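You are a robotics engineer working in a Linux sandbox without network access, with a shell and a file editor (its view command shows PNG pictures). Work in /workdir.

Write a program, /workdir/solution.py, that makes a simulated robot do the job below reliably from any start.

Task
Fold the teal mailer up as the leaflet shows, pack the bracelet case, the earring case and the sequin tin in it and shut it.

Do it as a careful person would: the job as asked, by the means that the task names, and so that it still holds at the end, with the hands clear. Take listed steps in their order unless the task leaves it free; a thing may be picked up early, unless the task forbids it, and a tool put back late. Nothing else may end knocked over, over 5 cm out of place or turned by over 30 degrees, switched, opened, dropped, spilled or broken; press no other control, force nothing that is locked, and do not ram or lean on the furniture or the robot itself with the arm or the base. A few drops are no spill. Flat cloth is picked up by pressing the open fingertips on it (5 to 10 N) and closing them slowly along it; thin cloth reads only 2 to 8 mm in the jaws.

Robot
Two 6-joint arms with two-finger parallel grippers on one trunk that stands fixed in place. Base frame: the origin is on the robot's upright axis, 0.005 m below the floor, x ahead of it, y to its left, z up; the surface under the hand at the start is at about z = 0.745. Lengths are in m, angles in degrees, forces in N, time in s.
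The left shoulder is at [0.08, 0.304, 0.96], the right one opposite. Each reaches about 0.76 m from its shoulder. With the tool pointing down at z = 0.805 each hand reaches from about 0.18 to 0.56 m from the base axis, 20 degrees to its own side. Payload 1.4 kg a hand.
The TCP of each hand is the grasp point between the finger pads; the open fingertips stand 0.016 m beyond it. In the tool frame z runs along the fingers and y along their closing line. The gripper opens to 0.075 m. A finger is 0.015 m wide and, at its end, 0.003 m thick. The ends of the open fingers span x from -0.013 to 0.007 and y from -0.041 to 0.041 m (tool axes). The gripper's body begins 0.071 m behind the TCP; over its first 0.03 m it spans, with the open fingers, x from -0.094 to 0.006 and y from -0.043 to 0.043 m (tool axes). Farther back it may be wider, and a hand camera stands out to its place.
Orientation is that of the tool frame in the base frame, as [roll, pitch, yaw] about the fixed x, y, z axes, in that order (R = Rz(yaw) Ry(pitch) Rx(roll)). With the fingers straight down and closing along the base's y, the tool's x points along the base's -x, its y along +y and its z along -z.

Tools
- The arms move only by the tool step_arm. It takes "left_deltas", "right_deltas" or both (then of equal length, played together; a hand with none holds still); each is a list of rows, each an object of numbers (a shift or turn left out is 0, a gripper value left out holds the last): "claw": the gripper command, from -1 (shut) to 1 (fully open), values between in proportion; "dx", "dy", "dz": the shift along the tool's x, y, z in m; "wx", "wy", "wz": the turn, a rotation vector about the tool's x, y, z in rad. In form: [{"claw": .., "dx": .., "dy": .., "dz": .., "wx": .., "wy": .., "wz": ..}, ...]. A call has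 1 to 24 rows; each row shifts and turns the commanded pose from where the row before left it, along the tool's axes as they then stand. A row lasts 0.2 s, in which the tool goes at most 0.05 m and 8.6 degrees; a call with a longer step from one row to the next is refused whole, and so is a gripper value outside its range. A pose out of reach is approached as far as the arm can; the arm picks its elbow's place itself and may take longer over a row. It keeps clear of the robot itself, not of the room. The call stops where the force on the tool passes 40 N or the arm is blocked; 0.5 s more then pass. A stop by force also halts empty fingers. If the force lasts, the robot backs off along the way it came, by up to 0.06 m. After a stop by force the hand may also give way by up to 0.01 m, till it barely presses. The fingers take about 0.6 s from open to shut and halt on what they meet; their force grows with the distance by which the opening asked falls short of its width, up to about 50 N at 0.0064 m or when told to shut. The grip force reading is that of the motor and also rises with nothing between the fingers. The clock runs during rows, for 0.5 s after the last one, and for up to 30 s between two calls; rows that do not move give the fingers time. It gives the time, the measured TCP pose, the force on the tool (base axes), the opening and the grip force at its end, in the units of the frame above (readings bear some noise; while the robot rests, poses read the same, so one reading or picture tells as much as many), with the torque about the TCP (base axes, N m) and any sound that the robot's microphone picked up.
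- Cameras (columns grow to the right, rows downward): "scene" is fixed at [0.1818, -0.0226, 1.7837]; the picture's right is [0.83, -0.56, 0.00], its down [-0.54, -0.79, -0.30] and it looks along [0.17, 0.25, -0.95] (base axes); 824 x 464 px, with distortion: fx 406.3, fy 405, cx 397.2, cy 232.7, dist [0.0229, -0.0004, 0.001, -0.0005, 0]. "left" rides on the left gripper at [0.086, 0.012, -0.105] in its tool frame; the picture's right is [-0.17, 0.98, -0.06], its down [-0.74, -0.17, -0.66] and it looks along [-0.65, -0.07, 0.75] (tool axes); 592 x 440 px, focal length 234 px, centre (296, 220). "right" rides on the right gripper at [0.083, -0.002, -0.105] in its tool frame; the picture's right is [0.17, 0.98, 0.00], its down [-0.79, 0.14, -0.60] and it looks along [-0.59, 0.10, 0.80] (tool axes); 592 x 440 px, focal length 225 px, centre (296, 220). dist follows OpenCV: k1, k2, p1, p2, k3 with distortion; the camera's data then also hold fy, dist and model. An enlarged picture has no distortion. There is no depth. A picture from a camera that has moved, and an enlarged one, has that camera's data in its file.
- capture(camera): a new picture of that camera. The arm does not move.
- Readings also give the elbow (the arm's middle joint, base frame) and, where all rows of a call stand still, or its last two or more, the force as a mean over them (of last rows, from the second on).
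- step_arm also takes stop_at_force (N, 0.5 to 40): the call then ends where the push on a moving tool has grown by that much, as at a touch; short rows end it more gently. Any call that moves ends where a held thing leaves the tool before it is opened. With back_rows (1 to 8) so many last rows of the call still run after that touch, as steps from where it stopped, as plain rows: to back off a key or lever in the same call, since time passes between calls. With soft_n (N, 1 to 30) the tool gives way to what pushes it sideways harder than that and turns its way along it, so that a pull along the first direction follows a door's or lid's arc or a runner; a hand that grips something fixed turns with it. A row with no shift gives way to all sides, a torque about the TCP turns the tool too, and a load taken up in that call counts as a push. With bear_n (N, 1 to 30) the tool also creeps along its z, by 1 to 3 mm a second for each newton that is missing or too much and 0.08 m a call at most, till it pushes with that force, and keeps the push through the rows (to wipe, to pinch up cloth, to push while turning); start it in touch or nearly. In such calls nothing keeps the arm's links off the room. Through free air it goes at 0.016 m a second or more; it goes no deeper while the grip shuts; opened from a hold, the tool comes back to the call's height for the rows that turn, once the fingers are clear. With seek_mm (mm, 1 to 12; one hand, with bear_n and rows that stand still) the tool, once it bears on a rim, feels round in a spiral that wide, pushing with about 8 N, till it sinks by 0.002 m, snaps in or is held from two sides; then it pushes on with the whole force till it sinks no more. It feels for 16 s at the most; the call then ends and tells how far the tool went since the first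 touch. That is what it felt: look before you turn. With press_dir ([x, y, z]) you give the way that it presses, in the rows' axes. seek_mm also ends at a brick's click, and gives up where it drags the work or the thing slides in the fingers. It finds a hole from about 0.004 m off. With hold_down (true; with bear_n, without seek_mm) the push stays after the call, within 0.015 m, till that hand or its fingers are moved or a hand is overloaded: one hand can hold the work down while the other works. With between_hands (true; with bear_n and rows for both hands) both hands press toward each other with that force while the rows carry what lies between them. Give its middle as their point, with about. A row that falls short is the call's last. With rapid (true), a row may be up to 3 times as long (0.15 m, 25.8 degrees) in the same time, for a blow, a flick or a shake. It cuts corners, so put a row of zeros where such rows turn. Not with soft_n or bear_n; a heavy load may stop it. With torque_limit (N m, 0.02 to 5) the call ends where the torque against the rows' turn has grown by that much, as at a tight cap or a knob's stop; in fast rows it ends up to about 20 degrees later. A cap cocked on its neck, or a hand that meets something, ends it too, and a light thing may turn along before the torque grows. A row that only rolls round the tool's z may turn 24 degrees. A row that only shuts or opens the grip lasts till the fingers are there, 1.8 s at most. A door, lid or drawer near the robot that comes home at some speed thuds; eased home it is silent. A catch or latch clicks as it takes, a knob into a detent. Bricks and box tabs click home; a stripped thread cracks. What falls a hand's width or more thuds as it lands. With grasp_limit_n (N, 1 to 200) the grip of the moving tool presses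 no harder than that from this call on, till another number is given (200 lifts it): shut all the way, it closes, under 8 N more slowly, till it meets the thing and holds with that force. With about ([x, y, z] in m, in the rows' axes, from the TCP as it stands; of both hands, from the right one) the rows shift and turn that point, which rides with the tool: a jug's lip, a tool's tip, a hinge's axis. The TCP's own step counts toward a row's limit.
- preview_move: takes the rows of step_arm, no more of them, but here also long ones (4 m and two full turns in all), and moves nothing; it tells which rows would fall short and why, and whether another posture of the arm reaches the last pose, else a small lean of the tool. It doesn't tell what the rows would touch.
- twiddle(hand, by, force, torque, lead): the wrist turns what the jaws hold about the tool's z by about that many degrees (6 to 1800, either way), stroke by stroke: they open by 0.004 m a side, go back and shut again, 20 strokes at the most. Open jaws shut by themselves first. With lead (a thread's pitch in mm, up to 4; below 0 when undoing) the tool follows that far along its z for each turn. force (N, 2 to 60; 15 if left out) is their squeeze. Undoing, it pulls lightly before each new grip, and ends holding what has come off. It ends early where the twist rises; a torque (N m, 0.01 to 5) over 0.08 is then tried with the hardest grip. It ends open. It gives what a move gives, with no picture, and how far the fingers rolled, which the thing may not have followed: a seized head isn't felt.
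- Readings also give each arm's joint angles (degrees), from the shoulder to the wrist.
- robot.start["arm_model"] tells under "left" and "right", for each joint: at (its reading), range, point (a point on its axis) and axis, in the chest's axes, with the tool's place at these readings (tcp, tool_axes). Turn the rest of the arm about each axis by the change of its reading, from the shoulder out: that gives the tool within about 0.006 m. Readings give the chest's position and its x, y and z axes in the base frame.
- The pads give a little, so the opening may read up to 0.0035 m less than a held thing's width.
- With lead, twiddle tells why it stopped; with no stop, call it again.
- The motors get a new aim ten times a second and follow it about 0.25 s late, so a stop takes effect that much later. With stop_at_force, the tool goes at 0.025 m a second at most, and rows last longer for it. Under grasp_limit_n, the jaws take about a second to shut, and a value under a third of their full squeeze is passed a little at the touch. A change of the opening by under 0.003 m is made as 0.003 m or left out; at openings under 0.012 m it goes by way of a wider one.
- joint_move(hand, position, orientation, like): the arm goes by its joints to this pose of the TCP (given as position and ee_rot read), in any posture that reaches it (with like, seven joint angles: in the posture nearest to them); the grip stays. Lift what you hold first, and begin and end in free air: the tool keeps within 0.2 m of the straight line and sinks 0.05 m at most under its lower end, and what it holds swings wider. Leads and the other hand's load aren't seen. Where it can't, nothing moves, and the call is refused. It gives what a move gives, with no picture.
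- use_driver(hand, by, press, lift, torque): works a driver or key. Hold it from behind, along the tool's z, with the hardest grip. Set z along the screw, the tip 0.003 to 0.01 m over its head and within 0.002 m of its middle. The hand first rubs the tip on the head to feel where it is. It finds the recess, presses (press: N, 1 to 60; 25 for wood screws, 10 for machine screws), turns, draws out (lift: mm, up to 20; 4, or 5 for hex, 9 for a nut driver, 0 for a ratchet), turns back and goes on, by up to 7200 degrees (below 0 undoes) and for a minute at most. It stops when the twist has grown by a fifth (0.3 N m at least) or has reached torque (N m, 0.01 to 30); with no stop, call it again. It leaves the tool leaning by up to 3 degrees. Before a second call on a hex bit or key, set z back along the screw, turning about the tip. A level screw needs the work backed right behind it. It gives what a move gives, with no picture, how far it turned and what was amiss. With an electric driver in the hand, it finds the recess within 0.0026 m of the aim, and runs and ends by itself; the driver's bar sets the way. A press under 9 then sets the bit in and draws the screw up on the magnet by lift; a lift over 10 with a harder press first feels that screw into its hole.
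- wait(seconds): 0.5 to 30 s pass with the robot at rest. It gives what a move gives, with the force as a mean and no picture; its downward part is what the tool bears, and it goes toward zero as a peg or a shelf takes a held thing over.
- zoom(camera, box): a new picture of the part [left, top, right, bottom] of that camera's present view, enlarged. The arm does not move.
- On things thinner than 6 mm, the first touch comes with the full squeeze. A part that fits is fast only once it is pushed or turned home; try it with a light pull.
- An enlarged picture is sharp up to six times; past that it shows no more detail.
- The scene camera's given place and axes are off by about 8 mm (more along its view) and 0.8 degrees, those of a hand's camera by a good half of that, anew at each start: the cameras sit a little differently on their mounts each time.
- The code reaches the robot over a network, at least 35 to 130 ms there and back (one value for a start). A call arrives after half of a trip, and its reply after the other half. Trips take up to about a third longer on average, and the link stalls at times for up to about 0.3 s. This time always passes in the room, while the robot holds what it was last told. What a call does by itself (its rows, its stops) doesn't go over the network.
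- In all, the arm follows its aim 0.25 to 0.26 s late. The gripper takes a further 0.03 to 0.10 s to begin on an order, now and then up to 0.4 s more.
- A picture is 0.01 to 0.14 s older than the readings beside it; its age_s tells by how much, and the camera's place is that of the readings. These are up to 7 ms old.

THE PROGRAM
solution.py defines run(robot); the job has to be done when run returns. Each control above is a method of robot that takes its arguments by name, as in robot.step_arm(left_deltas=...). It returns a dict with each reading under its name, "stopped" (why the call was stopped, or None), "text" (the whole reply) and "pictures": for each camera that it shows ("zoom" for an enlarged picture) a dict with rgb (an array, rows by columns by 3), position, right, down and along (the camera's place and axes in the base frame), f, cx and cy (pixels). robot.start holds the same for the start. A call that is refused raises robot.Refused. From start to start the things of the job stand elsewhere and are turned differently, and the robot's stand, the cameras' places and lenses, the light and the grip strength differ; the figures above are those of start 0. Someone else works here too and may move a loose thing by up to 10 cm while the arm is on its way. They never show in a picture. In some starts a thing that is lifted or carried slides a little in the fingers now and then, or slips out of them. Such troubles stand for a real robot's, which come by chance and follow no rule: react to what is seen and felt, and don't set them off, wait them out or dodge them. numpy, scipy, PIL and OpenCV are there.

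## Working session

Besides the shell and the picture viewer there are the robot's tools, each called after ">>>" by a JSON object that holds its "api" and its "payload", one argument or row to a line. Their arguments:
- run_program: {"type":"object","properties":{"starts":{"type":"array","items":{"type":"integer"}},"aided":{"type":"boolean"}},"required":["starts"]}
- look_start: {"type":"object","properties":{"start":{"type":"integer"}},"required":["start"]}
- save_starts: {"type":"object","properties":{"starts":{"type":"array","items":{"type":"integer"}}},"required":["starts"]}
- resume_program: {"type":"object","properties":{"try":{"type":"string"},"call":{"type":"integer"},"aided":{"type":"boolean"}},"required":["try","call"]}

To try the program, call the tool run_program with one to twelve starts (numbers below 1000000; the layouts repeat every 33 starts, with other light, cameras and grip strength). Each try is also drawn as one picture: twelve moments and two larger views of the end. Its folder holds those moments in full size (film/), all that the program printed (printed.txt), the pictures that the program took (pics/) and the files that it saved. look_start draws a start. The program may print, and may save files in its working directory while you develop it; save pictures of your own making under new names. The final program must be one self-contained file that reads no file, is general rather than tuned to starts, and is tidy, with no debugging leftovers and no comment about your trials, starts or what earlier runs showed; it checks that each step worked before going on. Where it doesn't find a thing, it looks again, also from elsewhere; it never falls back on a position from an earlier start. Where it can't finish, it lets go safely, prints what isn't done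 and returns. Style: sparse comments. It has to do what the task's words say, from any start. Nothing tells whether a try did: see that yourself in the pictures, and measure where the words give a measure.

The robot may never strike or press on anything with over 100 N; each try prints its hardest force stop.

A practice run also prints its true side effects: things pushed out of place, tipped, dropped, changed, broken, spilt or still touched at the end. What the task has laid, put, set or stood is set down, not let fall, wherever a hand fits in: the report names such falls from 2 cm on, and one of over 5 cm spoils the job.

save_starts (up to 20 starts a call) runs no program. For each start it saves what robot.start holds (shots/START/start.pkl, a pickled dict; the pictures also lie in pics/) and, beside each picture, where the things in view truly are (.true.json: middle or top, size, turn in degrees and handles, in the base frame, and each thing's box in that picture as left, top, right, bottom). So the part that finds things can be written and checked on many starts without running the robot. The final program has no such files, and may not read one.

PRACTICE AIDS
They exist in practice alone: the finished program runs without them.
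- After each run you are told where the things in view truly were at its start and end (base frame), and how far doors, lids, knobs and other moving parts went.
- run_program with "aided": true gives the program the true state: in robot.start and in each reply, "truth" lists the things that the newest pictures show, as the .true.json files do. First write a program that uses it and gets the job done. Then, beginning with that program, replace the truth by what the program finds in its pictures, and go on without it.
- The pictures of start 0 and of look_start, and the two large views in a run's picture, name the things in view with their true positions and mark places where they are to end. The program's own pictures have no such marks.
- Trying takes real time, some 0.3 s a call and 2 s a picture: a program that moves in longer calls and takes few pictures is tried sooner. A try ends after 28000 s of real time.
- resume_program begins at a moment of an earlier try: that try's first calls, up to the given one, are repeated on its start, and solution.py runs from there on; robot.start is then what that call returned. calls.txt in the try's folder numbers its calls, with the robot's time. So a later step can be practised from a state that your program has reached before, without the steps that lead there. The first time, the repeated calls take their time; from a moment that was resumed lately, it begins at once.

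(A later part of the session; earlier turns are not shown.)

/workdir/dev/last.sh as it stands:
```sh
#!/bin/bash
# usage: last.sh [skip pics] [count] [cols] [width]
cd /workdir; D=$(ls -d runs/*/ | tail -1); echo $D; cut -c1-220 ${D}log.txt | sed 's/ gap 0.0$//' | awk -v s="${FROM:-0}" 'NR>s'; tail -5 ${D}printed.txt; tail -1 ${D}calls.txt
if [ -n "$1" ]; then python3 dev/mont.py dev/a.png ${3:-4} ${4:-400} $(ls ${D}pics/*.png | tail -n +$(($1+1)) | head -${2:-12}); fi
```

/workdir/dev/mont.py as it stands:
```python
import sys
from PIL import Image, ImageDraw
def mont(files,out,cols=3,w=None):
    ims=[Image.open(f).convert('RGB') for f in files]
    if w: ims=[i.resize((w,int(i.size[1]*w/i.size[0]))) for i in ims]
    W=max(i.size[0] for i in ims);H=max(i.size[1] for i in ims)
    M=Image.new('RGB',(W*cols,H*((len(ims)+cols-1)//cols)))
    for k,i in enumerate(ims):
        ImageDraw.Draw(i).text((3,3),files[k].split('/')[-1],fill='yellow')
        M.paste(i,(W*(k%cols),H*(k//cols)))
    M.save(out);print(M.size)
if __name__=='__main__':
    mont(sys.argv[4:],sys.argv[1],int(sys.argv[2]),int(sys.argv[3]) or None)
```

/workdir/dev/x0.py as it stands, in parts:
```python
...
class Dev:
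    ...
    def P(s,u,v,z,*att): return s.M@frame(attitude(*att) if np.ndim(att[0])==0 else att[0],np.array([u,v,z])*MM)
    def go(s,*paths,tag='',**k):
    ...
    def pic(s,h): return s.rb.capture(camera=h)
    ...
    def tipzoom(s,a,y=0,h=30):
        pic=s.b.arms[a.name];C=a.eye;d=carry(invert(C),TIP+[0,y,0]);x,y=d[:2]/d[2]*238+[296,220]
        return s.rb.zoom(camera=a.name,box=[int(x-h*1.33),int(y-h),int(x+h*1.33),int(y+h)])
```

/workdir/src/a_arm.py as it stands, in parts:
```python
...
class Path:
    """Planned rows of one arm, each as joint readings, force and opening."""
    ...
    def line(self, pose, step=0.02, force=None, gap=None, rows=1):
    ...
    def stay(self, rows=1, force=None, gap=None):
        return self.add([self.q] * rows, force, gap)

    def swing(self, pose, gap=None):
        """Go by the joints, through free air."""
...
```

```bash
cd /workdir && cat > solution.py <<'E'
import sys;sys.path.insert(0,'/workdir/dev')
from x0 import *
def run(robot):
    d=Dev(robot,'010_start22/cal.pkl');L,R=d.L,d.R
    F=lambda *f:d.M[:3,:3]@f
    att=(0,32,0)
    d.go(Path(R).swing(d.P(88,10,40,*att),gap=.075).line(d.P(88,10,3,*att),.01).stay(2,force=F(0,0,-18)),tag='hold')
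    att=(180,-5,0);U=-30
    d.go(Path(L).swing(d.P(U,-133,40,*att),gap=0).line(d.P(U,-133,6,*att),.01).line(d.P(U,-133,1,*att),.003),tag='down');d.tipzoom(L)
    d.go(Path(L).line(d.P(U,-127,1,*att),.003,force=F(0,4,0)),tag='edge');d.tipzoom(L)
    d.go(Path(L).line(d.P(U,-127,5,*att),.002),tag='lift');d.tipzoom(L)
    for a in(15,30,45):
        d.go(Path(L).line(d.P(U,-64.5-62*np.cos(np.radians(a)),62*np.sin(np.radians(a)),*att),.005,force=F(0,3,0)),tag='lift');d.pic('left')
    d.go(Path(L).line(d.P(U,-85,35,*att),.005,force=F(0,0,0)),tag='under');d.pic('left')
    for v in(-85,-65,-50,-35):
        d.go(Path(L).line(d.P(U-30,v,35,180,-10,0),.008),tag='push');d.pic('left')
        d.go(Path(L).line(d.P(U-30,-130,15,180,-10,0),.015));d.pic('left')
    robot.wait(seconds=20);d.pic('left')
E
```

```text
(no output)
```

>>> {"api": "resume_program", "payload": {
  "try": "010_start22",
  "call": 25,
  "aided": true
}}

```text
start 22: the program ran to its end; ended at 96 s after 33 calls; force stops 0; side effects: mailer is still touched; picture: runs/011_start22/film.png
truly, at the start (base frame, m): teal mailer middle [0.428, 0.252, 0.741], turned -101.0 degrees; bracelet case middle [0.55, -0.058, 0.757], turned 6.0 degrees; teal mailer inside top [0.432, 0.252, 0.743], turned -101.0 degrees; earring case middle [0.449, -0.055, 0.757], turned 164.0 degrees; sequin tin middle [0.362, -0.089, 0.757], turned 165.0 degrees; teal mailer right front ear middle [0.316, 0.149, 0.741], turned to -0.0 degrees (shut 90.0, open 0.0); teal mailer front wall middle [0.337, 0.269, 0.741], turned to 0.0 degrees (shut 90.0, open 0.0); teal mailer right outer wall middle [0.404, 0.125, 0.741], turned to 0.0 degrees (shut 90.0, open 0.0); teal mailer right wall top middle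 [0.398, 0.09, 0.741], turned to 0.0 degrees (shut 90.0, open 0.0); teal mailer right inner wall middle [0.392, 0.057, 0.741], turned to 0.0 degrees (shut 90.0, open 0.0); order board middle [0.484, -0.077, 0.744], turned -92.0 degrees; teal mailer right back ear middle [0.496, 0.115, 0.741], turned to 0.0 degrees (shut 90.0, open 0.0); teal mailer back wall middle [0.52, 0.235, 0.741], turned to -0.0 degrees (shut 90.0, open 0.0); teal mailer left front ear middle [0.36, 0.39, 0.741], turned to -0.0 degrees (shut 90.0, open 0.0); teal mailer left outer wall middle [0.452, 0.38, 0.741], turned to 0.0 degrees (shut 90.0, open 0.0); teal mailer left wall top middle [0.458, 0.415, 0.741], turned to 0.0 degrees (shut 90.0, open 0.0)
truly, at the end (base frame, m): teal mailer middle [0.429, 0.254, 0.741], turned -100.0 degrees; bracelet case middle [0.55, -0.058, 0.757], turned 6.0 degrees; teal mailer inside top [0.433, 0.253, 0.743], turned -100.0 degrees; earring case middle [0.449, -0.055, 0.757], turned 164.0 degrees; sequin tin middle [0.362, -0.089, 0.757], turned 165.0 degrees; teal mailer right outer wall middle [0.406, 0.126, 0.741], turned to 0.0 degrees (shut 90.0, open 0.0); teal mailer right wall top middle [0.4, 0.092, 0.741], turned to -0.0 degrees (shut 90.0, open 0.0); teal mailer left front ear middle [0.361, 0.391, 0.741], turned to -0.0 degrees (shut 90.0, open 0.0); teal mailer front wall middle [0.338, 0.271, 0.741], turned to 0.0 degrees (shut 90.0, open 0.0); teal mailer right back ear middle [0.497, 0.117, 0.741], turned to 0.0 degrees (shut 90.0, open 0.0); teal mailer right inner wall middle [0.393, 0.058, 0.741], turned to -0.0 degrees (shut 90.0, open 0.0); teal mailer right front ear middle [0.317, 0.15, 0.741], turned to 0.0 degrees (shut 90.0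, open 0.0); teal mailer back wall middle [0.521, 0.237, 0.741], turned to 0.0 degrees (shut 90.0, open 0.0); teal mailer left outer wall middle [0.453, 0.382, 0.741], turned to -0.0 degrees (shut 90.0, open 0.0); teal mailer left wall top middle [0.459, 0.416, 0.741], turned to -0.0 degrees (shut 90.0, open 0.0); teal mailer right lid wing middle [0.592, 0.112, 0.741], turned to 0.0 degrees (shut 90.0, open 0.0)
truly, parts that move: teal mailer right front ear turns from 90 (shut) to 0 (open) degrees: -0 at the start, -0 to -0 on the way, 0 at the end; teal mailer front wall turns from 90 (shut) to 0 (open) degrees: 0 at the start, 0 to 0 on the way, 0 at the end; teal mailer right outer wall turns from 90 (shut) to 0 (open) degrees: 0 at the start, 0 to 0 on the way, 0 at the end; teal mailer right wall top turns from 90 (shut) to 0 (open) degrees: 0 at the start, 0 to 0 on the way, -0 at the end; teal mailer right inner wall turns from 90 (shut) to 0 (open) degrees: 0 at the start, 0 to 0 on the way, -0 at the end; teal mailer right back ear turns from 90 (shut) to 0 (open) degrees: 0 at the start, 0 to 0 on the way, 0 at the end; teal mailer back wall turns from 90 (shut) to 0 (open) degrees: -0 at the start, -0 to -0 on the way, 0 at the end; teal mailer left front ear turns from 90 (shut) to 0 (open) degrees: -0 at the start, -0 to -0 on the way, -0 at the end
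```

```bash
cd /workdir && dev/last.sh 0 12
```

```text
runs/011_start22/
#26 hold r want [88. 10.  3.] is [90.2  6.   2.3] F [ 8.  -3.9 23.6] gap 0.0748
#27 down l want [ -30. -133.    1.] is [ -28.2 -134.1    0.3] F [-0.2 -0.9  6.1]
  #28 zoom left TRUE [0.429, 0.253, 0.741] y-100.0 t0
#29 edge l want [ -30. -127.    1.] is [ -28.8 -125.     3.2] F [-0.  -5.9  0.8]
  #30 zoom left TRUE [0.429, 0.253, 0.741] y-100.0 t0
#31 lift l want [ -30. -127.    5.] is [ -29.7 -110.2   11.6] F [-0.2 -0.1 -2.2]
  #32 zoom left TRUE [0.429, 0.253, 0.741] y-100.0 t0
#33 lift l want [ -30.  -124.4   16.1] is [ -29.4 -108.6   20.9] F [ 0.3  0.2 -2.1]
  #34 capture left TRUE [0.429, 0.253, 0.741] y-100.0 t0
#35 lift l want [ -30.  -118.2   31. ] is [ -29.8 -103.8   36.5] F [-0.5 -0.7 -2.9]
  #36 capture left TRUE [0.429, 0.253, 0.741] y-100.0 t0
#37 lift l want [ -30.  -108.4   43.8] is [-29.2 -94.4  48.7] F [-0.7  0.6 -2.5]
  #38 capture left TRUE [0.429, 0.253, 0.741] y-100.0 t0
#39 under l want [-30. -85.  35.] is [-29.  -87.2  38.5] F [-1.7 -6.3  6.2]
  #40 capture left TRUE [0.429, 0.253, 0.741] y-100.0 t0
#41 push l want [-60. -85.  35.] is [-59.5 -85.5  33.7] F [ 1.4 -3.3  1.2]
  #42 capture left TRUE [0.429, 0.254, 0.741] y-100.0 t0
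  #44 capture left TRUE [0.429, 0.254, 0.741] y-100.0 t0
#45 push l want [-60. -65.  35.] is [-60.  -65.7  34.5] F [-0.9 -3.5  0.4]
  #46 capture left TRUE [0.429, 0.254, 0.741] y-100.0 t0
  #48 capture left TRUE [0.429, 0.254, 0.741] y-100.0 t0
#49 push l want [-60. -50.  35.] is [-60.3 -50.   34.3] F [-0.4 -4.5 -0.1]
  #50 capture left TRUE [0.429, 0.254, 0.741] y-100.0 t0
  #52 capture left TRUE [0.429, 0.254, 0.741] y-100.0 t0
#53 push l want [-60. -35.  35.] is [-59.2 -34.8  34. ] F [ 0.2 -3.5  0.6]
  #54 capture left TRUE [0.429, 0.254, 0.741] y-100.0 t0
  #56 capture left TRUE [0.429, 0.254, 0.741] y-100.0 t0
  #57 capture left TRUE [0.429, 0.254, 0.741] y-100.0 t0
58 95.7 s capture
(1600, 891)
```

View /workdir/dev/a.png

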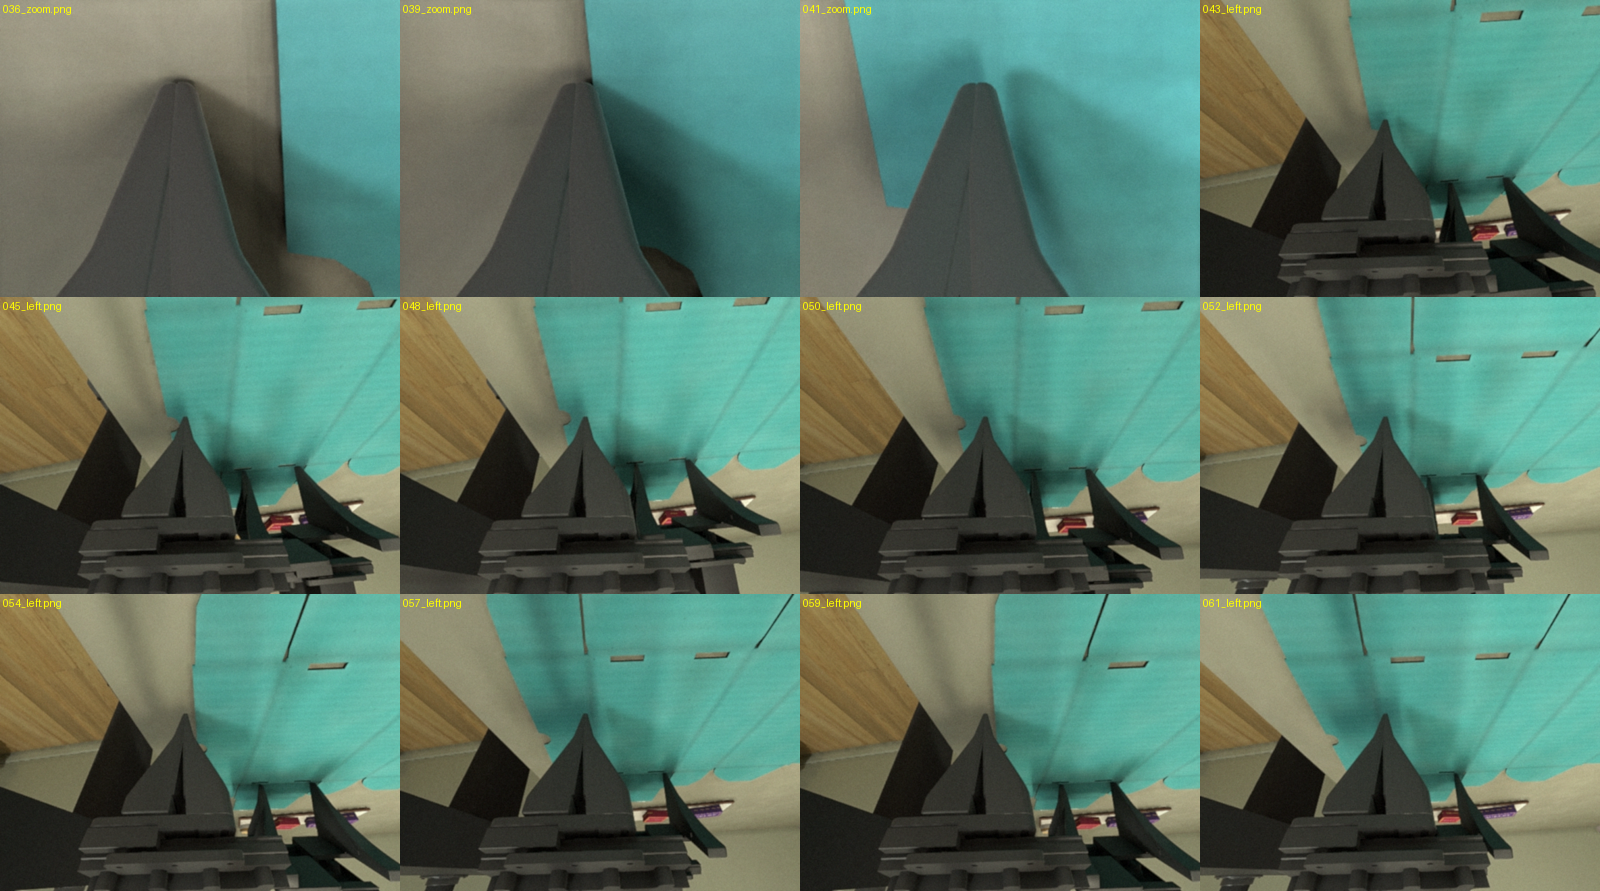

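```bash
cd /workdir && ls -la . src dev runs | head -100 && cat src/a_arm.py
```

```text
.:
total 40
drwxr-xr-x  8 agent agent 4096 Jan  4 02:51 .
drwxr-xr-x 22 root  root  4096 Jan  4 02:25 ..
drwxr-xr-x  3 agent agent 4096 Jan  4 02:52 dev
drwxr-xr-x  2 agent agent 4096 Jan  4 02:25 pics
drwxr-xr-x 12 agent agent 4096 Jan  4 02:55 runs
drwxr-xr-x 35 agent agent 4096 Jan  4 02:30 shots
-rw-r--r--  1 agent agent 1094 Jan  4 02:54 solution.py
drwxr-xr-x  2 agent agent 4096 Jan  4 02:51 src
drwxr-xr-x  3 agent agent 4096 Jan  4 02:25 start0

dev:
total 15232
drwxr-xr-x 3 agent agent    4096 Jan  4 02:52 .
drwxr-xr-x 8 agent agent    4096 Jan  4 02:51 ..
drwxr-xr-x 2 agent agent    4096 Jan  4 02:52 __pycache__
-rw-r--r-- 1 agent agent 1846796 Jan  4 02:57 a.png
-rw-r--r-- 1 agent agent     974 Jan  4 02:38 an2.py
-rw-r--r-- 1 agent agent    1332 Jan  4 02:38 an3.py
-rw-r--r-- 1 agent agent    2567 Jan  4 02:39 an4.py
-rw-r--r-- 1 agent agent    1412 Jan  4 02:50 an5.py
-rw-r--r-- 1 agent agent 1550034 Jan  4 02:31 b.png
-rw-r--r-- 1 agent agent   38557 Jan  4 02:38 cal.pkl
-rw-r--r-- 1 agent agent    1617 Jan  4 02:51 devkit.py
-rw-r--r-- 1 agent agent    1779 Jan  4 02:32 e1.py
-rw-r--r-- 1 agent agent    1633 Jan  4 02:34 e2.py
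-rw-r--r-- 1 agent agent     998 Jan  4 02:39 e3.py
-rw-r--r-- 1 agent agent    1262 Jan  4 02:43 e4.py
-rw-r--r-- 1 agent agent     948 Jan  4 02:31 geo.py
-rw-r--r-- 1 agent agent    1310 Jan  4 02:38 kin.py
-rwxr-xr-x 1 agent agent     373 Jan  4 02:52 last.sh
-rw-r--r-- 1 agent agent    1580 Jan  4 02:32 lib0.py
-rw-r--r-- 1 agent agent    1609 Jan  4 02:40 lib1.py
-rw-r--r-- 1 agent agent 3464575 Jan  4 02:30 m0.png
-rw-r--r-- 1 agent agent 3481646 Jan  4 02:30 m1.png
-rw-r--r-- 1 agent agent 2668701 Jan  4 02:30 m2.png
-rw-r--r-- 1 agent agent     610 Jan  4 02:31 mont.py
-rw-r--r-- 1 agent agent 2440103 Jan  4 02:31 rect.png
-rw-r--r-- 1 agent agent     716 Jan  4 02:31 rect.py
-rw-r--r-- 1 agent agent    1063 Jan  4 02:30 summ.py
-rw-r--r-- 1 agent agent     810 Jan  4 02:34 top.py
-rw-r--r-- 1 agent agent    3085 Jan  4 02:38 vis.py
-rw-r--r-- 1 agent agent    3927 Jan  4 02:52 x0.py

runs:
total 48
drwxr-xr-x 12 agent agent 4096 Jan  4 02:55 .
drwxr-xr-x  8 agent agent 4096 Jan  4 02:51 ..
drwxr-xr-x  4 agent agent 4096 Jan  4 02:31 003_start3
drwxr-xr-x  4 agent agent 4096 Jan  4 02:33 004_start3
drwxr-xr-x  4 agent agent 4096 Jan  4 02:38 005_start12
drwxr-xr-x  4 agent agent 4096 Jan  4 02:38 005_start15
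drwxr-xr-x  4 agent agent 4096 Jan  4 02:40 006_start12
drwxr-xr-x  4 agent agent 4096 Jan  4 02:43 007_start12
drwxr-xr-x  4 agent agent 4096 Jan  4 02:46 008_start32
drwxr-xr-x  4 agent agent 4096 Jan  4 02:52 009_start22
drwxr-xr-x  4 agent agent 4096 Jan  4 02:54 010_start22
drwxr-xr-x  4 agent agent 4096 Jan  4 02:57 011_start22

src:
total 20
drwxr-xr-x 2 agent agent  4096 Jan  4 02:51 .
drwxr-xr-x 8 agent agent  4096 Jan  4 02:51 ..
-rw-r--r-- 1 agent agent 10907 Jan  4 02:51 a_arm.py
"""Fold a roll-end mailer, pack three things in it and shut it."""
import cv2
import numpy as np
from scipy.optimize import least_squares
from scipy.spatial.transform import Rotation

MM = 0.001
HANDS = ("left", "right")
JOINTS = [0, 1, 3, 4, 5, 6]
TIP = np.array([-0.001, 0.0, 0.016])
OPENING = 0.075
PLAY = np.radians([0.28, 0.7, 0.65, 0.5, 0.48, 0.4])
STIFFNESS = np.array([80.0, 80.0, 80.0, 40.0, 15.0, 15.0])
X, Y, Z = np.eye(3)


class Trouble(Exception):
    """A step did not work."""


class OutOfReach(Trouble):
    """A planned pose has no free posture."""


# ---------------------------------------------------------------- geometry

def unit(v):
    v = np.asarray(v, float)
    return v / np.maximum(np.linalg.norm(v, axis=-1, keepdims=True), 1e-12)


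def spin(vector):
    return cv2.Rodrigues(np.asarray(vector, float))[0]


def turn(axis, degrees):
    return spin(unit(axis) * np.radians(degrees))


def rotvec(matrix):
    return Rotation.from_matrix(matrix).as_rotvec()


def frame(rotation=np.eye(3), origin=(0, 0, 0)):
    pose = np.eye(4)
    pose[:3, :3], pose[:3, 3] = rotation, origin
    return pose


def invert(pose):
    return frame(pose[:3, :3].T, -pose[:3, :3].T @ pose[:3, 3])


def carry(pose, points):
    return np.asarray(points, float) @ pose[:3, :3].T + pose[:3, 3]


def about(point, rotation):
    return frame(rotation, point - rotation @ point)


def blend(a, b, share):
    step = rotvec(a[:3, :3].T @ b[:3, :3]) * share
    return frame(a[:3, :3] @ spin(step), a[:3, 3] + (b[:3, 3] - a[:3, 3]) * share)


def apart(a, b):
    """Distance in metres and angle in degrees between two poses."""
    angle = np.linalg.norm(rotvec(a[:3, :3].T @ b[:3, :3]))
    return np.linalg.norm(a[:3, 3] - b[:3, 3]), np.degrees(angle)


def heading(vector):
    return np.degrees(np.arctan2(vector[1], vector[0]))


def wrap(degrees):
    return (degrees + 180) % 360 - 180


def attitude(camera_side, lean_x=0.0, lean_y=0.0):
    """Fingers down, camera toward that heading, wrist leaning toward x and y."""
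    lean = spin(np.radians([-lean_y, lean_x, 0.0]))
    return lean @ turn(Z, camera_side) @ turn(X, 180)


# --------------------------------------------------------------------- arm

class Arm:
    """Kinematics of one arm, as read from its motors and as it truly stands."""

    def __init__(self, name, start):
        model = start["arm_model"][name]
        chest = np.array(start["chest position"])
        self.name = name
        self.home = np.radians(model["at"])[JOINTS]
        self.limits = np.radians(model["range"])[JOINTS] + np.radians([3, -3])
        self.limits[2, 0] = np.radians(14)
        self.points = np.array(model["point"])[JOINTS] + chest
        self.axes = unit(np.array(model["axis"])[JOINTS])
        self.tool = frame(spin(rotvec(np.array(model["tool_axes"]).T)), model["tcp"] + chest)
        self.offset = np.zeros(6)
        self.sag = np.array([0, -0.025, 0, -0.02, 0, 0])
        self.eye = invert(self.reading(start)) @ camera_pose(start["pictures"][name])
        self.eye_fix = np.eye(4)
        self.q = self.home.copy()
        self.goal = self.home.copy()
        self.slack = np.zeros(6)
        self.force = np.zeros(3)
        self.command = self.tool.copy()
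        self.gap = OPENING

    def reading(self, reply):
        angles = reply[self.name + "_ee_rot"]
        return frame(Rotation.from_euler("xyz", angles, degrees=True).as_matrix(),
                     reply[self.name + "_position"])

    def chain(self, q):
        """The TCP's pose and each joint's point and axis."""
        rotation, shift = np.eye(3), np.zeros(3)
        points, axes = np.empty((6, 3)), np.empty((6, 3))
        for i, (point, axis) in enumerate(zip(self.points, self.axes)):
            points[i], axes[i] = rotation @ point + shift, rotation @ axis
            rotation = rotation @ spin(axis * (q[i] - self.home[i]))
            shift = points[i] - rotation @ point
        return frame(rotation, shift) @ self.tool, points, axes

    def bent(self, q):
        _, points, axes = self.chain(q)
        lever = points[5] - points
        return q + self.offset + self.sag * (axes[:, 0] * lever[:, 1] - axes[:, 1] * lever[:, 0])

    def tip(self, q=None):
        """The true pose of the point between the fingertips."""
        return self.chain(self.bent(self.q if q is None else q))[0] @ frame(origin=TIP)

    def camera(self, q=None):
        return self.tip(q) @ frame(origin=-TIP) @ self.eye @ self.eye_fix

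    def bearing(self, point):
        return heading(np.asarray(point) - self.points[0])

    def guess(self, pose):
        swing = self.bearing(pose[:3, 3] - 0.17 * pose[:3, 2])
        base = self.home[0] + np.radians(swing - self.bearing(self.points[3])) * self.axes[0, 2]
        q = np.r_[base, np.radians([45, 85, 45, 90, 0])]
        now, _, axes = self.chain(q)
        q[5] = np.radians(wrap(heading(pose[:3, 0]) - heading(now[:3, 0]))) * np.sign(axes[5, 2])
        return np.clip(q, *self.limits.T)

    def solve(self, pose, q=None):
        """Joint readings at which the fingertips truly have this pose."""
        q = self.guess(pose) if q is None else q.copy()
        for _ in range(25):
            now, points, axes = self.chain(self.bent(q))
            tip = carry(now, TIP)
            twist = cv2.Rodrigues(pose[:3, :3] @ now[:3, :3].T)[0].ravel()
            error = np.r_[pose[:3, 3] - tip, 0.2 * twist]
            if np.abs(error).max() < 5e-5:
                return q
            jacobian = np.r_[np.cross(axes, tip - points).T, 0.2 * axes.T]
            step = np.linalg.solve(jacobian.T @ jacobian + 2e-5 * np.eye(6), jacobian.T @ error)
            q = np.clip(q + step * min(1, 0.4 / np.abs(step).max()), *self.limits.T)
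        raise OutOfReach(f"the {self.name} hand cannot reach {pose[:3, 3].round(3)}")

    def order(self, q, force):
        """The pose to command so that the soft joints settle at q and exert this force."""
        self.slack = np.clip(self.slack + (q - self.goal) / np.radians(0.12), -1, 1)
        self.goal, self.force = q, force
        now, points, axes = self.chain(q)
        torque = np.cross(axes, carry(now, TIP) - points) @ force
        aim = q + PLAY * self.slack + torque / STIFFNESS
        margin = np.radians([2.5, 2.5, 7, 2.5, 2.5, 2.5])
        return self.chain(np.clip(aim, self.limits[:, 0] - margin, self.limits[:, 1] + margin))[0]

    def row(self, pose, gap):
        step = invert(self.command) @ pose
        self.command, self.gap = pose, gap
        row = dict(zip(("dx", "dy", "dz", "wx", "wy", "wz"),
                       map(float, np.r_[step[:3, 3], rotvec(step[:3, :3])])))
        row["claw"] = float(np.clip(2 * gap / OPENING - 1, -1, 1))
        return row


def camera_pose(picture):
    axes = np.c_[picture["right"], picture["down"], picture["along"]]
    return frame(spin(rotvec(axes)), picture["position"])


class Path:
    """Planned rows of one arm, each as joint readings, force and opening."""

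    def __init__(self, arm):
        self.arm, self.rows = arm, []
        self.q, self.force, self.gap = arm.goal, arm.force, arm.gap

    @property
    def pose(self):
        return self.arm.tip(self.q)

    def add(self, postures, force, gap):
        force = self.force if force is None else np.asarray(force, float)
        gap = self.gap if gap is None else gap
        for i, q in enumerate(postures, 1):
            self.rows.append((q, self.force + (force - self.force) * i / len(postures), gap))
        self.q, self.force, self.gap = postures[-1], force, gap
        return self

    def line(self, pose, step=0.02, force=None, gap=None, rows=1):
        begin = self.pose
        distance, angle = apart(begin, pose)
        count = max(rows, int(np.ceil(max(distance / step, angle / 6.5))))
        postures = [self.q]
        for i in range(1, count + 1):
            postures.append(self.arm.solve(blend(begin, pose, i / count), postures[-1]))
        return self.add(postures[1:], force, gap)

    def shift(self, vector, **options):
        return self.line(frame(origin=vector) @ self.pose, **options)

    def stay(self, rows=1, force=None, gap=None):
        return self.add([self.q] * rows, force, gap)

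    def swing(self, pose, gap=None):
        """Go by the joints, through free air."""
        end = self.arm.solve(pose)
        marks = [self.arm.tip(q) for q in np.linspace(self.q, end, 7)]
        spans = np.array([apart(a, b) for a, b in zip(marks, marks[1:])]) / [0.036, 6.8]
        count = max(1, int(np.ceil(6 * spans.max())))
        return self.add(list(np.linspace(self.q, end, count + 1)[1:]), np.zeros(3), gap)


class Body:
    """Both arms, and the calls that move them."""

    def __init__(self, robot):
        self.robot = robot
        self.arms = {name: Arm(name, robot.start) for name in HANDS}
        self.left, self.right = self.arms["left"], self.arms["right"]
        self.reply = robot.start
        self.heard = ""

    def note(self, reply):
        self.reply = reply
        self.heard += reply["text"]
        for name, arm in self.arms.items():
            if name + "_joint angles" in reply:
                arm.q = np.radians(reply[name + "_joint angles"])[JOINTS]

    def settle(self, arm):
        """Make the commanded pose known again: it becomes the present one."""
        pose = arm.chain(arm.q)[0]
        angles = Rotation.from_matrix(pose[:3, :3]).as_euler("xyz", degrees=True)
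        self.note(self.robot.joint_move(hand=arm.name, position=pose[:3, 3].tolist(),
                                        orientation=angles.tolist()))
        arm.command, arm.goal = pose, arm.q.copy()
        arm.slack, arm.force = np.zeros(6), np.zeros(3)

    def play(self, *paths, **options):
        length = max(len(path.rows) for path in paths)
        lists = {path.arm.name + "_deltas": [] for path in paths}
        for path in paths:
            if len(path.rows) < length:
                path.stay(length - len(path.rows))
        for i in range(length):
            begins = [path.arm.command for path in paths]
            ends = [path.arm.order(*path.rows[i][:2]) for path in paths]
            parts = int((np.array([apart(*pair) for pair in zip(begins, ends)]) / [0.049, 8.5]).max()) + 1
            for path, begin, end in zip(paths, begins, ends):
                for k in range(1, parts + 1):
                    row = path.arm.row(blend(begin, end, k / parts), path.rows[i][2])
                    lists[path.arm.name + "_deltas"].append(row)
        total = len(next(iter(lists.values())))
        for first in range(0, total, 24):
            chunk = {key: rows[first:first + 24] for key, rows in lists.items()}
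            self.note(self.robot.step_arm(**chunk, **options))
            if self.reply["stopped"] or "out of reach" in self.reply["text"]:
                raise Trouble(self.reply["stopped"] or "an arm fell short")
```

```bash
cd /workdir && cat dev/x0.py dev/devkit.py dev/vis.py dev/last.sh solution.py
```

```text
import sys;sys.path.insert(0,'/workdir/dev')
exec(open('/workdir/src/a_arm.py').read())
from devkit import *
import vis
def calibrate(b,M):
    obs=[]
    for a in b.arms.values(): b.settle(a)
    park={h:frame(attitude(180),[.3,s*.3,.97]) for h,s in(('left',1),('right',-1))}
    park['right'][1,3]=-.22;park['left'][1,3]=.42
    b.play(Path(b.right).swing(park['right']))
    for h in HANDS:
        a=b.arms[h];c=carry(M,[0.08 if h=='right' else 0,0,0]);az=a.bearing(c)
        for roll,lx,ly,dr,dz in((-80,-10,0,0,.1),(-30,-30,20,.04,.13),(0,0,0,-.02,.08),(30,-25,-20,.08,.12),(80,-15,0,0,.1)):
            for back in np.arange(0,.3,.02):
                try:p=Path(a).swing(frame(turn(Z,az)@attitude(180+roll,lx,ly),c+turn(Z,az)@[dr-back,0,dz]));break
                except OutOfReach:pass
            b.play(p);pic=b.robot.capture(camera=h)['pictures'][h]
            R,t,n,e,sd,_=vis.fitcam(pic,carry(M,vis.P3+[0,0,.0016]),vis.N3@M[:3,:3].T);obs.append((a,a.q.copy(),frame(R,t),sd,pic))
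        b.play(Path(a).swing(park[h]))
    def res(x):
        G=M@frame(turn(Z,np.degrees(x[3])),x[:3])@invert(M);o=[]
        for i,h in enumerate(HANDS):
            y=x[4+i*12:16+i*12];a=b.arms[h];a.offset=y[:6].copy();a.eye_fix=frame(spin(y[9:]),y[6:9])
        for a,q,T,sd,_ in obs:
            T=G@T@invert(a.eye);C=a.camera(q)@invert(a.eye)
            o.append(np.r_[(C[:3,3]-T[:3,3])*1e3,np.degrees(rotvec(C[:3,:3]@T[:3,:3].T))]/np.r_[np.hypot(sd[:3]*300,.6),np.hypot(sd[3:]*20,.18)])
        return np.r_[np.ravel(o),x/np.r_[[.0005]*3,.003,([.015]*4+[.04]*2+[.003]*3+[.005]*3)*2]]
    r=least_squares(res,np.zeros(28),x_scale=.01,loss='soft_l1');log('cal rms',res(r.x)[:60].reshape(-1,6).std(0),r.x[:4]*1e3)
    for a in b.arms.values():log(a.name,np.degrees(a.offset),a.eye[:3,:3]@a.eye_fix[:3,3]*1e3)
    pickle.dump([(a.name,q,T,sd,pic) for a,q,T,sd,pic in obs],open('calobs.pkl','wb'))
def truepose(rb):
    T=rb.truth;c=np.array(T['teal mailer']['centre'])-[0,0,.001]
    return frame(turn(Z,T['teal mailer']['yaw']),c)
class Dev:
    def __init__(s,robot,ck=None):
        if ck:
            n,s.b,s.M,s.cam=pickle.load(open('/workdir/runs/'+ck,'rb'));s.b.robot=s.rb=Spy(robot,n)
        else:
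            s.rb=Spy(robot);s.b=Body(s.rb);s.M=truepose(s.rb);s.cam=robot.start['pictures']['scene'];T=s.rb.truth
            s.M[:3,:3]=turn(Z,heading(np.array(T['teal mailer right wall top']['centre'])-T['teal mailer left outer wall']['centre']))
            calibrate(s.b,s.M);s.save('cal')
        s.L,s.R=s.b.left,s.b.right;s.rec=[]
    def save(s,tag):
        s.b.robot=None;s.b.heard='';pickle.dump((s.rb.n,s.b,s.M,s.cam),open(tag+'.pkl','wb'));s.b.robot=s.rb;log('SAVED',tag,s.rb.n)
    def P(s,u,v,z,*att): return s.M@frame(attitude(*att) if np.ndim(att[0])==0 else att[0],np.array([u,v,z])*MM)
    def go(s,*paths,tag='',**k):
        try:s.b.play(*paths,**k)
        except Trouble as e:
            log('TROUBLE',e)
            for p in paths:s.b.settle(p.arm)
        for p in paths:
            a=p.arm;r=s.b.reply;I=invert(s.M)
            s.rec.append((tag,a.name,a.q,a.goal,a.command,a.force,r[a.name+'_force'],r[a.name+'_wrist_torque']))
            if tag:log(f'#{s.rb.n}',tag,a.name[0],'want',(I@a.tip(a.goal))[:3,3]*1e3,'is',(I@a.tip())[:3,3]*1e3,'F',I[:3,:3]@r[a.name+'_force'],'gap',r[a.name+'_finger_gap'])
    def pic(s,h): return s.rb.capture(camera=h)
    def scene(s,p=(0,30,40),h=.2):
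        cam=s.cam;d=carry(s.M,np.array(p)*MM)-cam['position'];z=d@cam['along'];x=d@cam['right']/z*cam['f']+cam['cx'];y=d@cam['down']/z*cam['f']+cam['cy'];h=h/z*cam['f']
        return s.rb.zoom(camera='scene',box=[max(0,int(x-h)),max(0,int(y-h)),min(824,int(x+h)),min(464,int(y+h))])
    def tipzoom(s,a,y=0,h=30):
        pic=s.b.arms[a.name];C=a.eye;d=carry(invert(C),TIP+[0,y,0]);x,y=d[:2]/d[2]*238+[296,220]
        return s.rb.zoom(camera=a.name,box=[int(x-h*1.33),int(y-h),int(x+h*1.33),int(y+h)])
import pickle,numpy as np,time
np.set_printoptions(suppress=True,precision=1,linewidth=220)
LOG=open('log.txt','w')
def log(*a): print(*a,file=LOG);LOG.flush()
SHORT={'front wall':'F','back wall':'B','lid':'L','tuck flap':'T'}
for s in('left','right'):
    for k,v in {'front ear':'fe','back ear':'be','outer wall':'o','wall top':'t','inner wall':'i','lid wing':'w'}.items():SHORT[s+' '+k]=s[0].upper()+v
def truthline(tr):
    o=[]
    for t in tr:
        n=t['name']
        if n=='teal mailer':o.insert(0,f"{t['centre']} y{t['yaw']} t{t['tilt']}")
        elif n[12:] in SHORT and abs(t.get('now',0))>.5:o.append(f"{SHORT[n[12:]]}={t['now']:.0f}")
    return ' '.join(o[:1]+sorted(o[1:]))
class Spy:
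    """Counts calls, keeps replies and logs what is unusual."""
    def __init__(s,robot,n=0):s._r=robot;s.start=robot.start;s.Refused=robot.Refused;s.n=n;s.truth={};s.calls=[];s.t=0;s._tr(robot.start)
    def _tr(s,r):
        for t in r.get('truth') or []:s.truth[t['name']]=t
    def __getattr__(s,k):
        f=getattr(s._r,k)
        def g(**a):
            try:r=f(**a)
            except s.Refused as e:log('   REFUSED',k,str(e)[:200]);raise
            s.n+=1;s._tr(r);s.t=r.get('time_s',s.t);s.last=r
            if k in('capture','zoom'):
                if r.get('truth'):log(f'  #{s.n} {k} {a["camera"]} TRUE',truthline(r['truth']))
            else:
                x=[l for l in r['text'].split('\n') if not l.startswith(('time_s','left_','right_','chest','left joints allow','right joints allow'))]
                if x:log(f'  #{s.n} !!',' | '.join(x)[:300])
            return r
        return g
import numpy as np,cv2
from scipy.spatial.transform import Rotation as Ro
from scipy.optimize import least_squares
HALF=[(0,-114),(5,-115.3),(9,-119.5),(10.3,-124.5),(95.5,-124.5),(95.5,-122.5),(128.5,-120.5),(153,-107),(153,-69),(149,-65),(96,-65),(96,-62.8),(162.7,-62.8),(162.7,-59),(168,-58.7),(230,-56),
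 (230,56),(168,58.7),(162.7,59),(162.7,62.8),(96,62.8),(96,65),(149,65),(153,69),(153,107),(128.5,120.5),(95.5,122.5),(95.5,124.5),(88,125),(88,127),(96,128.5),(105,133),(113,139),(123,149.5),(141,177.5),(141,218),(88,236.5),(88,243.9),(82.5,243.9),(82.5,276),(81.3,284),(77,291.5),(69,297.7),(59,300),(0,300)]
OUT=np.array(HALF+[(-u,v) for u,v in HALF[-2:0:-1]])/1000
def samples(poly,step=0.005,minlen=0.006):
    P=[];T=[]
    for a,b in zip(poly,np.roll(poly,-1,0)):
        L=np.linalg.norm(b-a)
        if L<minlen:continue
        n=max(1,int(L/step))
        for i in range(n):P.append(a+(b-a)*(i+.5)/n);T.append((b-a)/L)
    return np.array(P),np.array(T)
P2,T2=samples(OUT)
k=~((np.abs(P2[:,0])<0.155)&(np.abs(np.abs(P2[:,1])-0.064)<0.003))&~((np.abs(P2[:,0])>0.229)&(np.abs(np.abs(P2[:,1])-0.0325)<0.014))&~((np.abs(P2[:,0])<0.1)&(np.abs(P2[:,1]-0.125)<0.005))
P3=np.c_[P2[k],np.zeros(k.sum())];N3=np.c_[T2[k,1],-T2[k,0],np.zeros(k.sum())]
def campose(p): return Ro.from_matrix(np.c_[p['right'],p['down'],p['along']]).as_matrix(),np.array(p['position'],float)
def proj(p,R,t,X):
    d=(X-t)@R;z=np.maximum(d[...,2],1e-3);x=d[...,0]/z;y=d[...,1]/z
    if p.get('dist') is not None:
        k1,k2,p1,p2,k3=p['dist'];r2=x*x+y*y;k=1+r2*(k1+r2*(k2+r2*k3));x,y=x*k+2*p1*x*y+p2*(r2+2*x*x),y*k+p1*(r2+2*y*y)+2*p2*x*y
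    return np.stack([x*p['f']+p['cx']-.5,y*p.get('fy',p['f'])+p['cy']-.5],-1)
def edges(p,a,n,L):
    im=p['rgb'].astype('f4');s=np.arange(-L-5,L+5.01,0.5)
    xy=(a[:,None]+s[None,:,None]*n[:,None]).astype('f4')
    c=cv2.remap(im,xy[...,0],xy[...,1],cv2.INTER_LINEAR,borderValue=0)
    te=(c[...,1]-c[...,0]);tn=te/(c[...,1]+c[...,0]+20);br=c.max(-1)
    m=len(s);i=np.arange(10,m-10)
    g=te[:,i-2]+te[:,i-1]-te[:,i+1]-te[:,i+2]
    ok=(tn[:,i-6]>0.12)&(tn[:,i+8]<tn[:,i-6]-0.12)&(br[:,i+9]>0.62*br[:,i-6])
    sc=g*ok*(1-0.4*np.abs(s[i])/L)
    j=sc.argmax(1);r=np.arange(len(a));good=(sc[r,j]>8)&(j>0)&(j<len(i)-1)
    j=np.clip(j,1,len(i)-2);y0,y1,y2=g[r,j-1],g[r,j],g[r,j+1]
    return s[i][j]+0.5*np.clip(0.5*(y0-y2)/np.minimum(y0-2*y1+y2,-1e-3),-1,1),good
def fitcam(p,X,N,Ls=(30,20,10,5,3)):
    R0,t0=campose(p);x=np.zeros(6)
    f=lambda x,X:proj(p,Ro.from_rotvec(x[3:]).as_matrix()@R0,t0+x[:3],X)
    T=np.cross([0,0,1],N)
    for L in Ls:
        a=f(x,X);t=f(x,X+T*1e-3)-a;n=np.c_[t[:,1],-t[:,0]];n/=np.linalg.norm(n,axis=1)[:,None]+1e-9;n*=np.sign(((f(x,X+N*1e-3)-a)*n).sum(1))[:,None]
        d,g=edges(p,a,n,L);b=a+d[:,None]*n
        r=least_squares(lambda x:np.r_[((f(x,X[g])-b[g])*n[g]).sum(1),x[:3]/0.05*L/10,x[3:]/0.3*L/10],x,loss='cauchy',f_scale=L/5,x_scale=0.01);x=r.x
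    C=np.linalg.inv(r.jac.T@r.jac)
    return Ro.from_rotvec(x[3:]).as_matrix()@R0,t0+x[:3],g.sum(),np.median(np.abs(r.fun)),np.sqrt(np.diag(C)),(g,r.fun[:-6])
#!/bin/bash
# usage: last.sh [skip pics] [count] [cols] [width]
cd /workdir; D=$(ls -d runs/*/ | tail -1); echo $D; cut -c1-220 ${D}log.txt | sed 's/ gap 0.0$//' | awk -v s="${FROM:-0}" 'NR>s'; tail -5 ${D}printed.txt; tail -1 ${D}calls.txt
if [ -n "$1" ]; then python3 dev/mont.py dev/a.png ${3:-4} ${4:-400} $(ls ${D}pics/*.png | tail -n +$(($1+1)) | head -${2:-12}); fi
import sys;sys.path.insert(0,'/workdir/dev')
from x0 import *
def run(robot):
    d=Dev(robot,'010_start22/cal.pkl');L,R=d.L,d.R
    F=lambda *f:d.M[:3,:3]@f
    att=(0,32,0)
    d.go(Path(R).swing(d.P(88,10,40,*att),gap=.075).line(d.P(88,10,3,*att),.01).stay(2,force=F(0,0,-18)),tag='hold')
    att=(180,-5,0);U=-30
    d.go(Path(L).swing(d.P(U,-133,40,*att),gap=0).line(d.P(U,-133,6,*att),.01).line(d.P(U,-133,1,*att),.003),tag='down');d.tipzoom(L)
    d.go(Path(L).line(d.P(U,-127,1,*att),.003,force=F(0,4,0)),tag='edge');d.tipzoom(L)
    d.go(Path(L).line(d.P(U,-127,5,*att),.002),tag='lift');d.tipzoom(L)
    for a in(15,30,45):
        d.go(Path(L).line(d.P(U,-64.5-62*np.cos(np.radians(a)),62*np.sin(np.radians(a)),*att),.005,force=F(0,3,0)),tag='lift');d.pic('left')
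    d.go(Path(L).line(d.P(U,-85,35,*att),.005,force=F(0,0,0)),tag='under');d.pic('left')
    for v in(-85,-65,-50,-35):
        d.go(Path(L).line(d.P(U-30,v,35,180,-10,0),.008),tag='push');d.pic('left')
        d.go(Path(L).line(d.P(U-30,-130,15,180,-10,0),.015));d.pic('left')
    robot.wait(seconds=20);d.pic('left')
```

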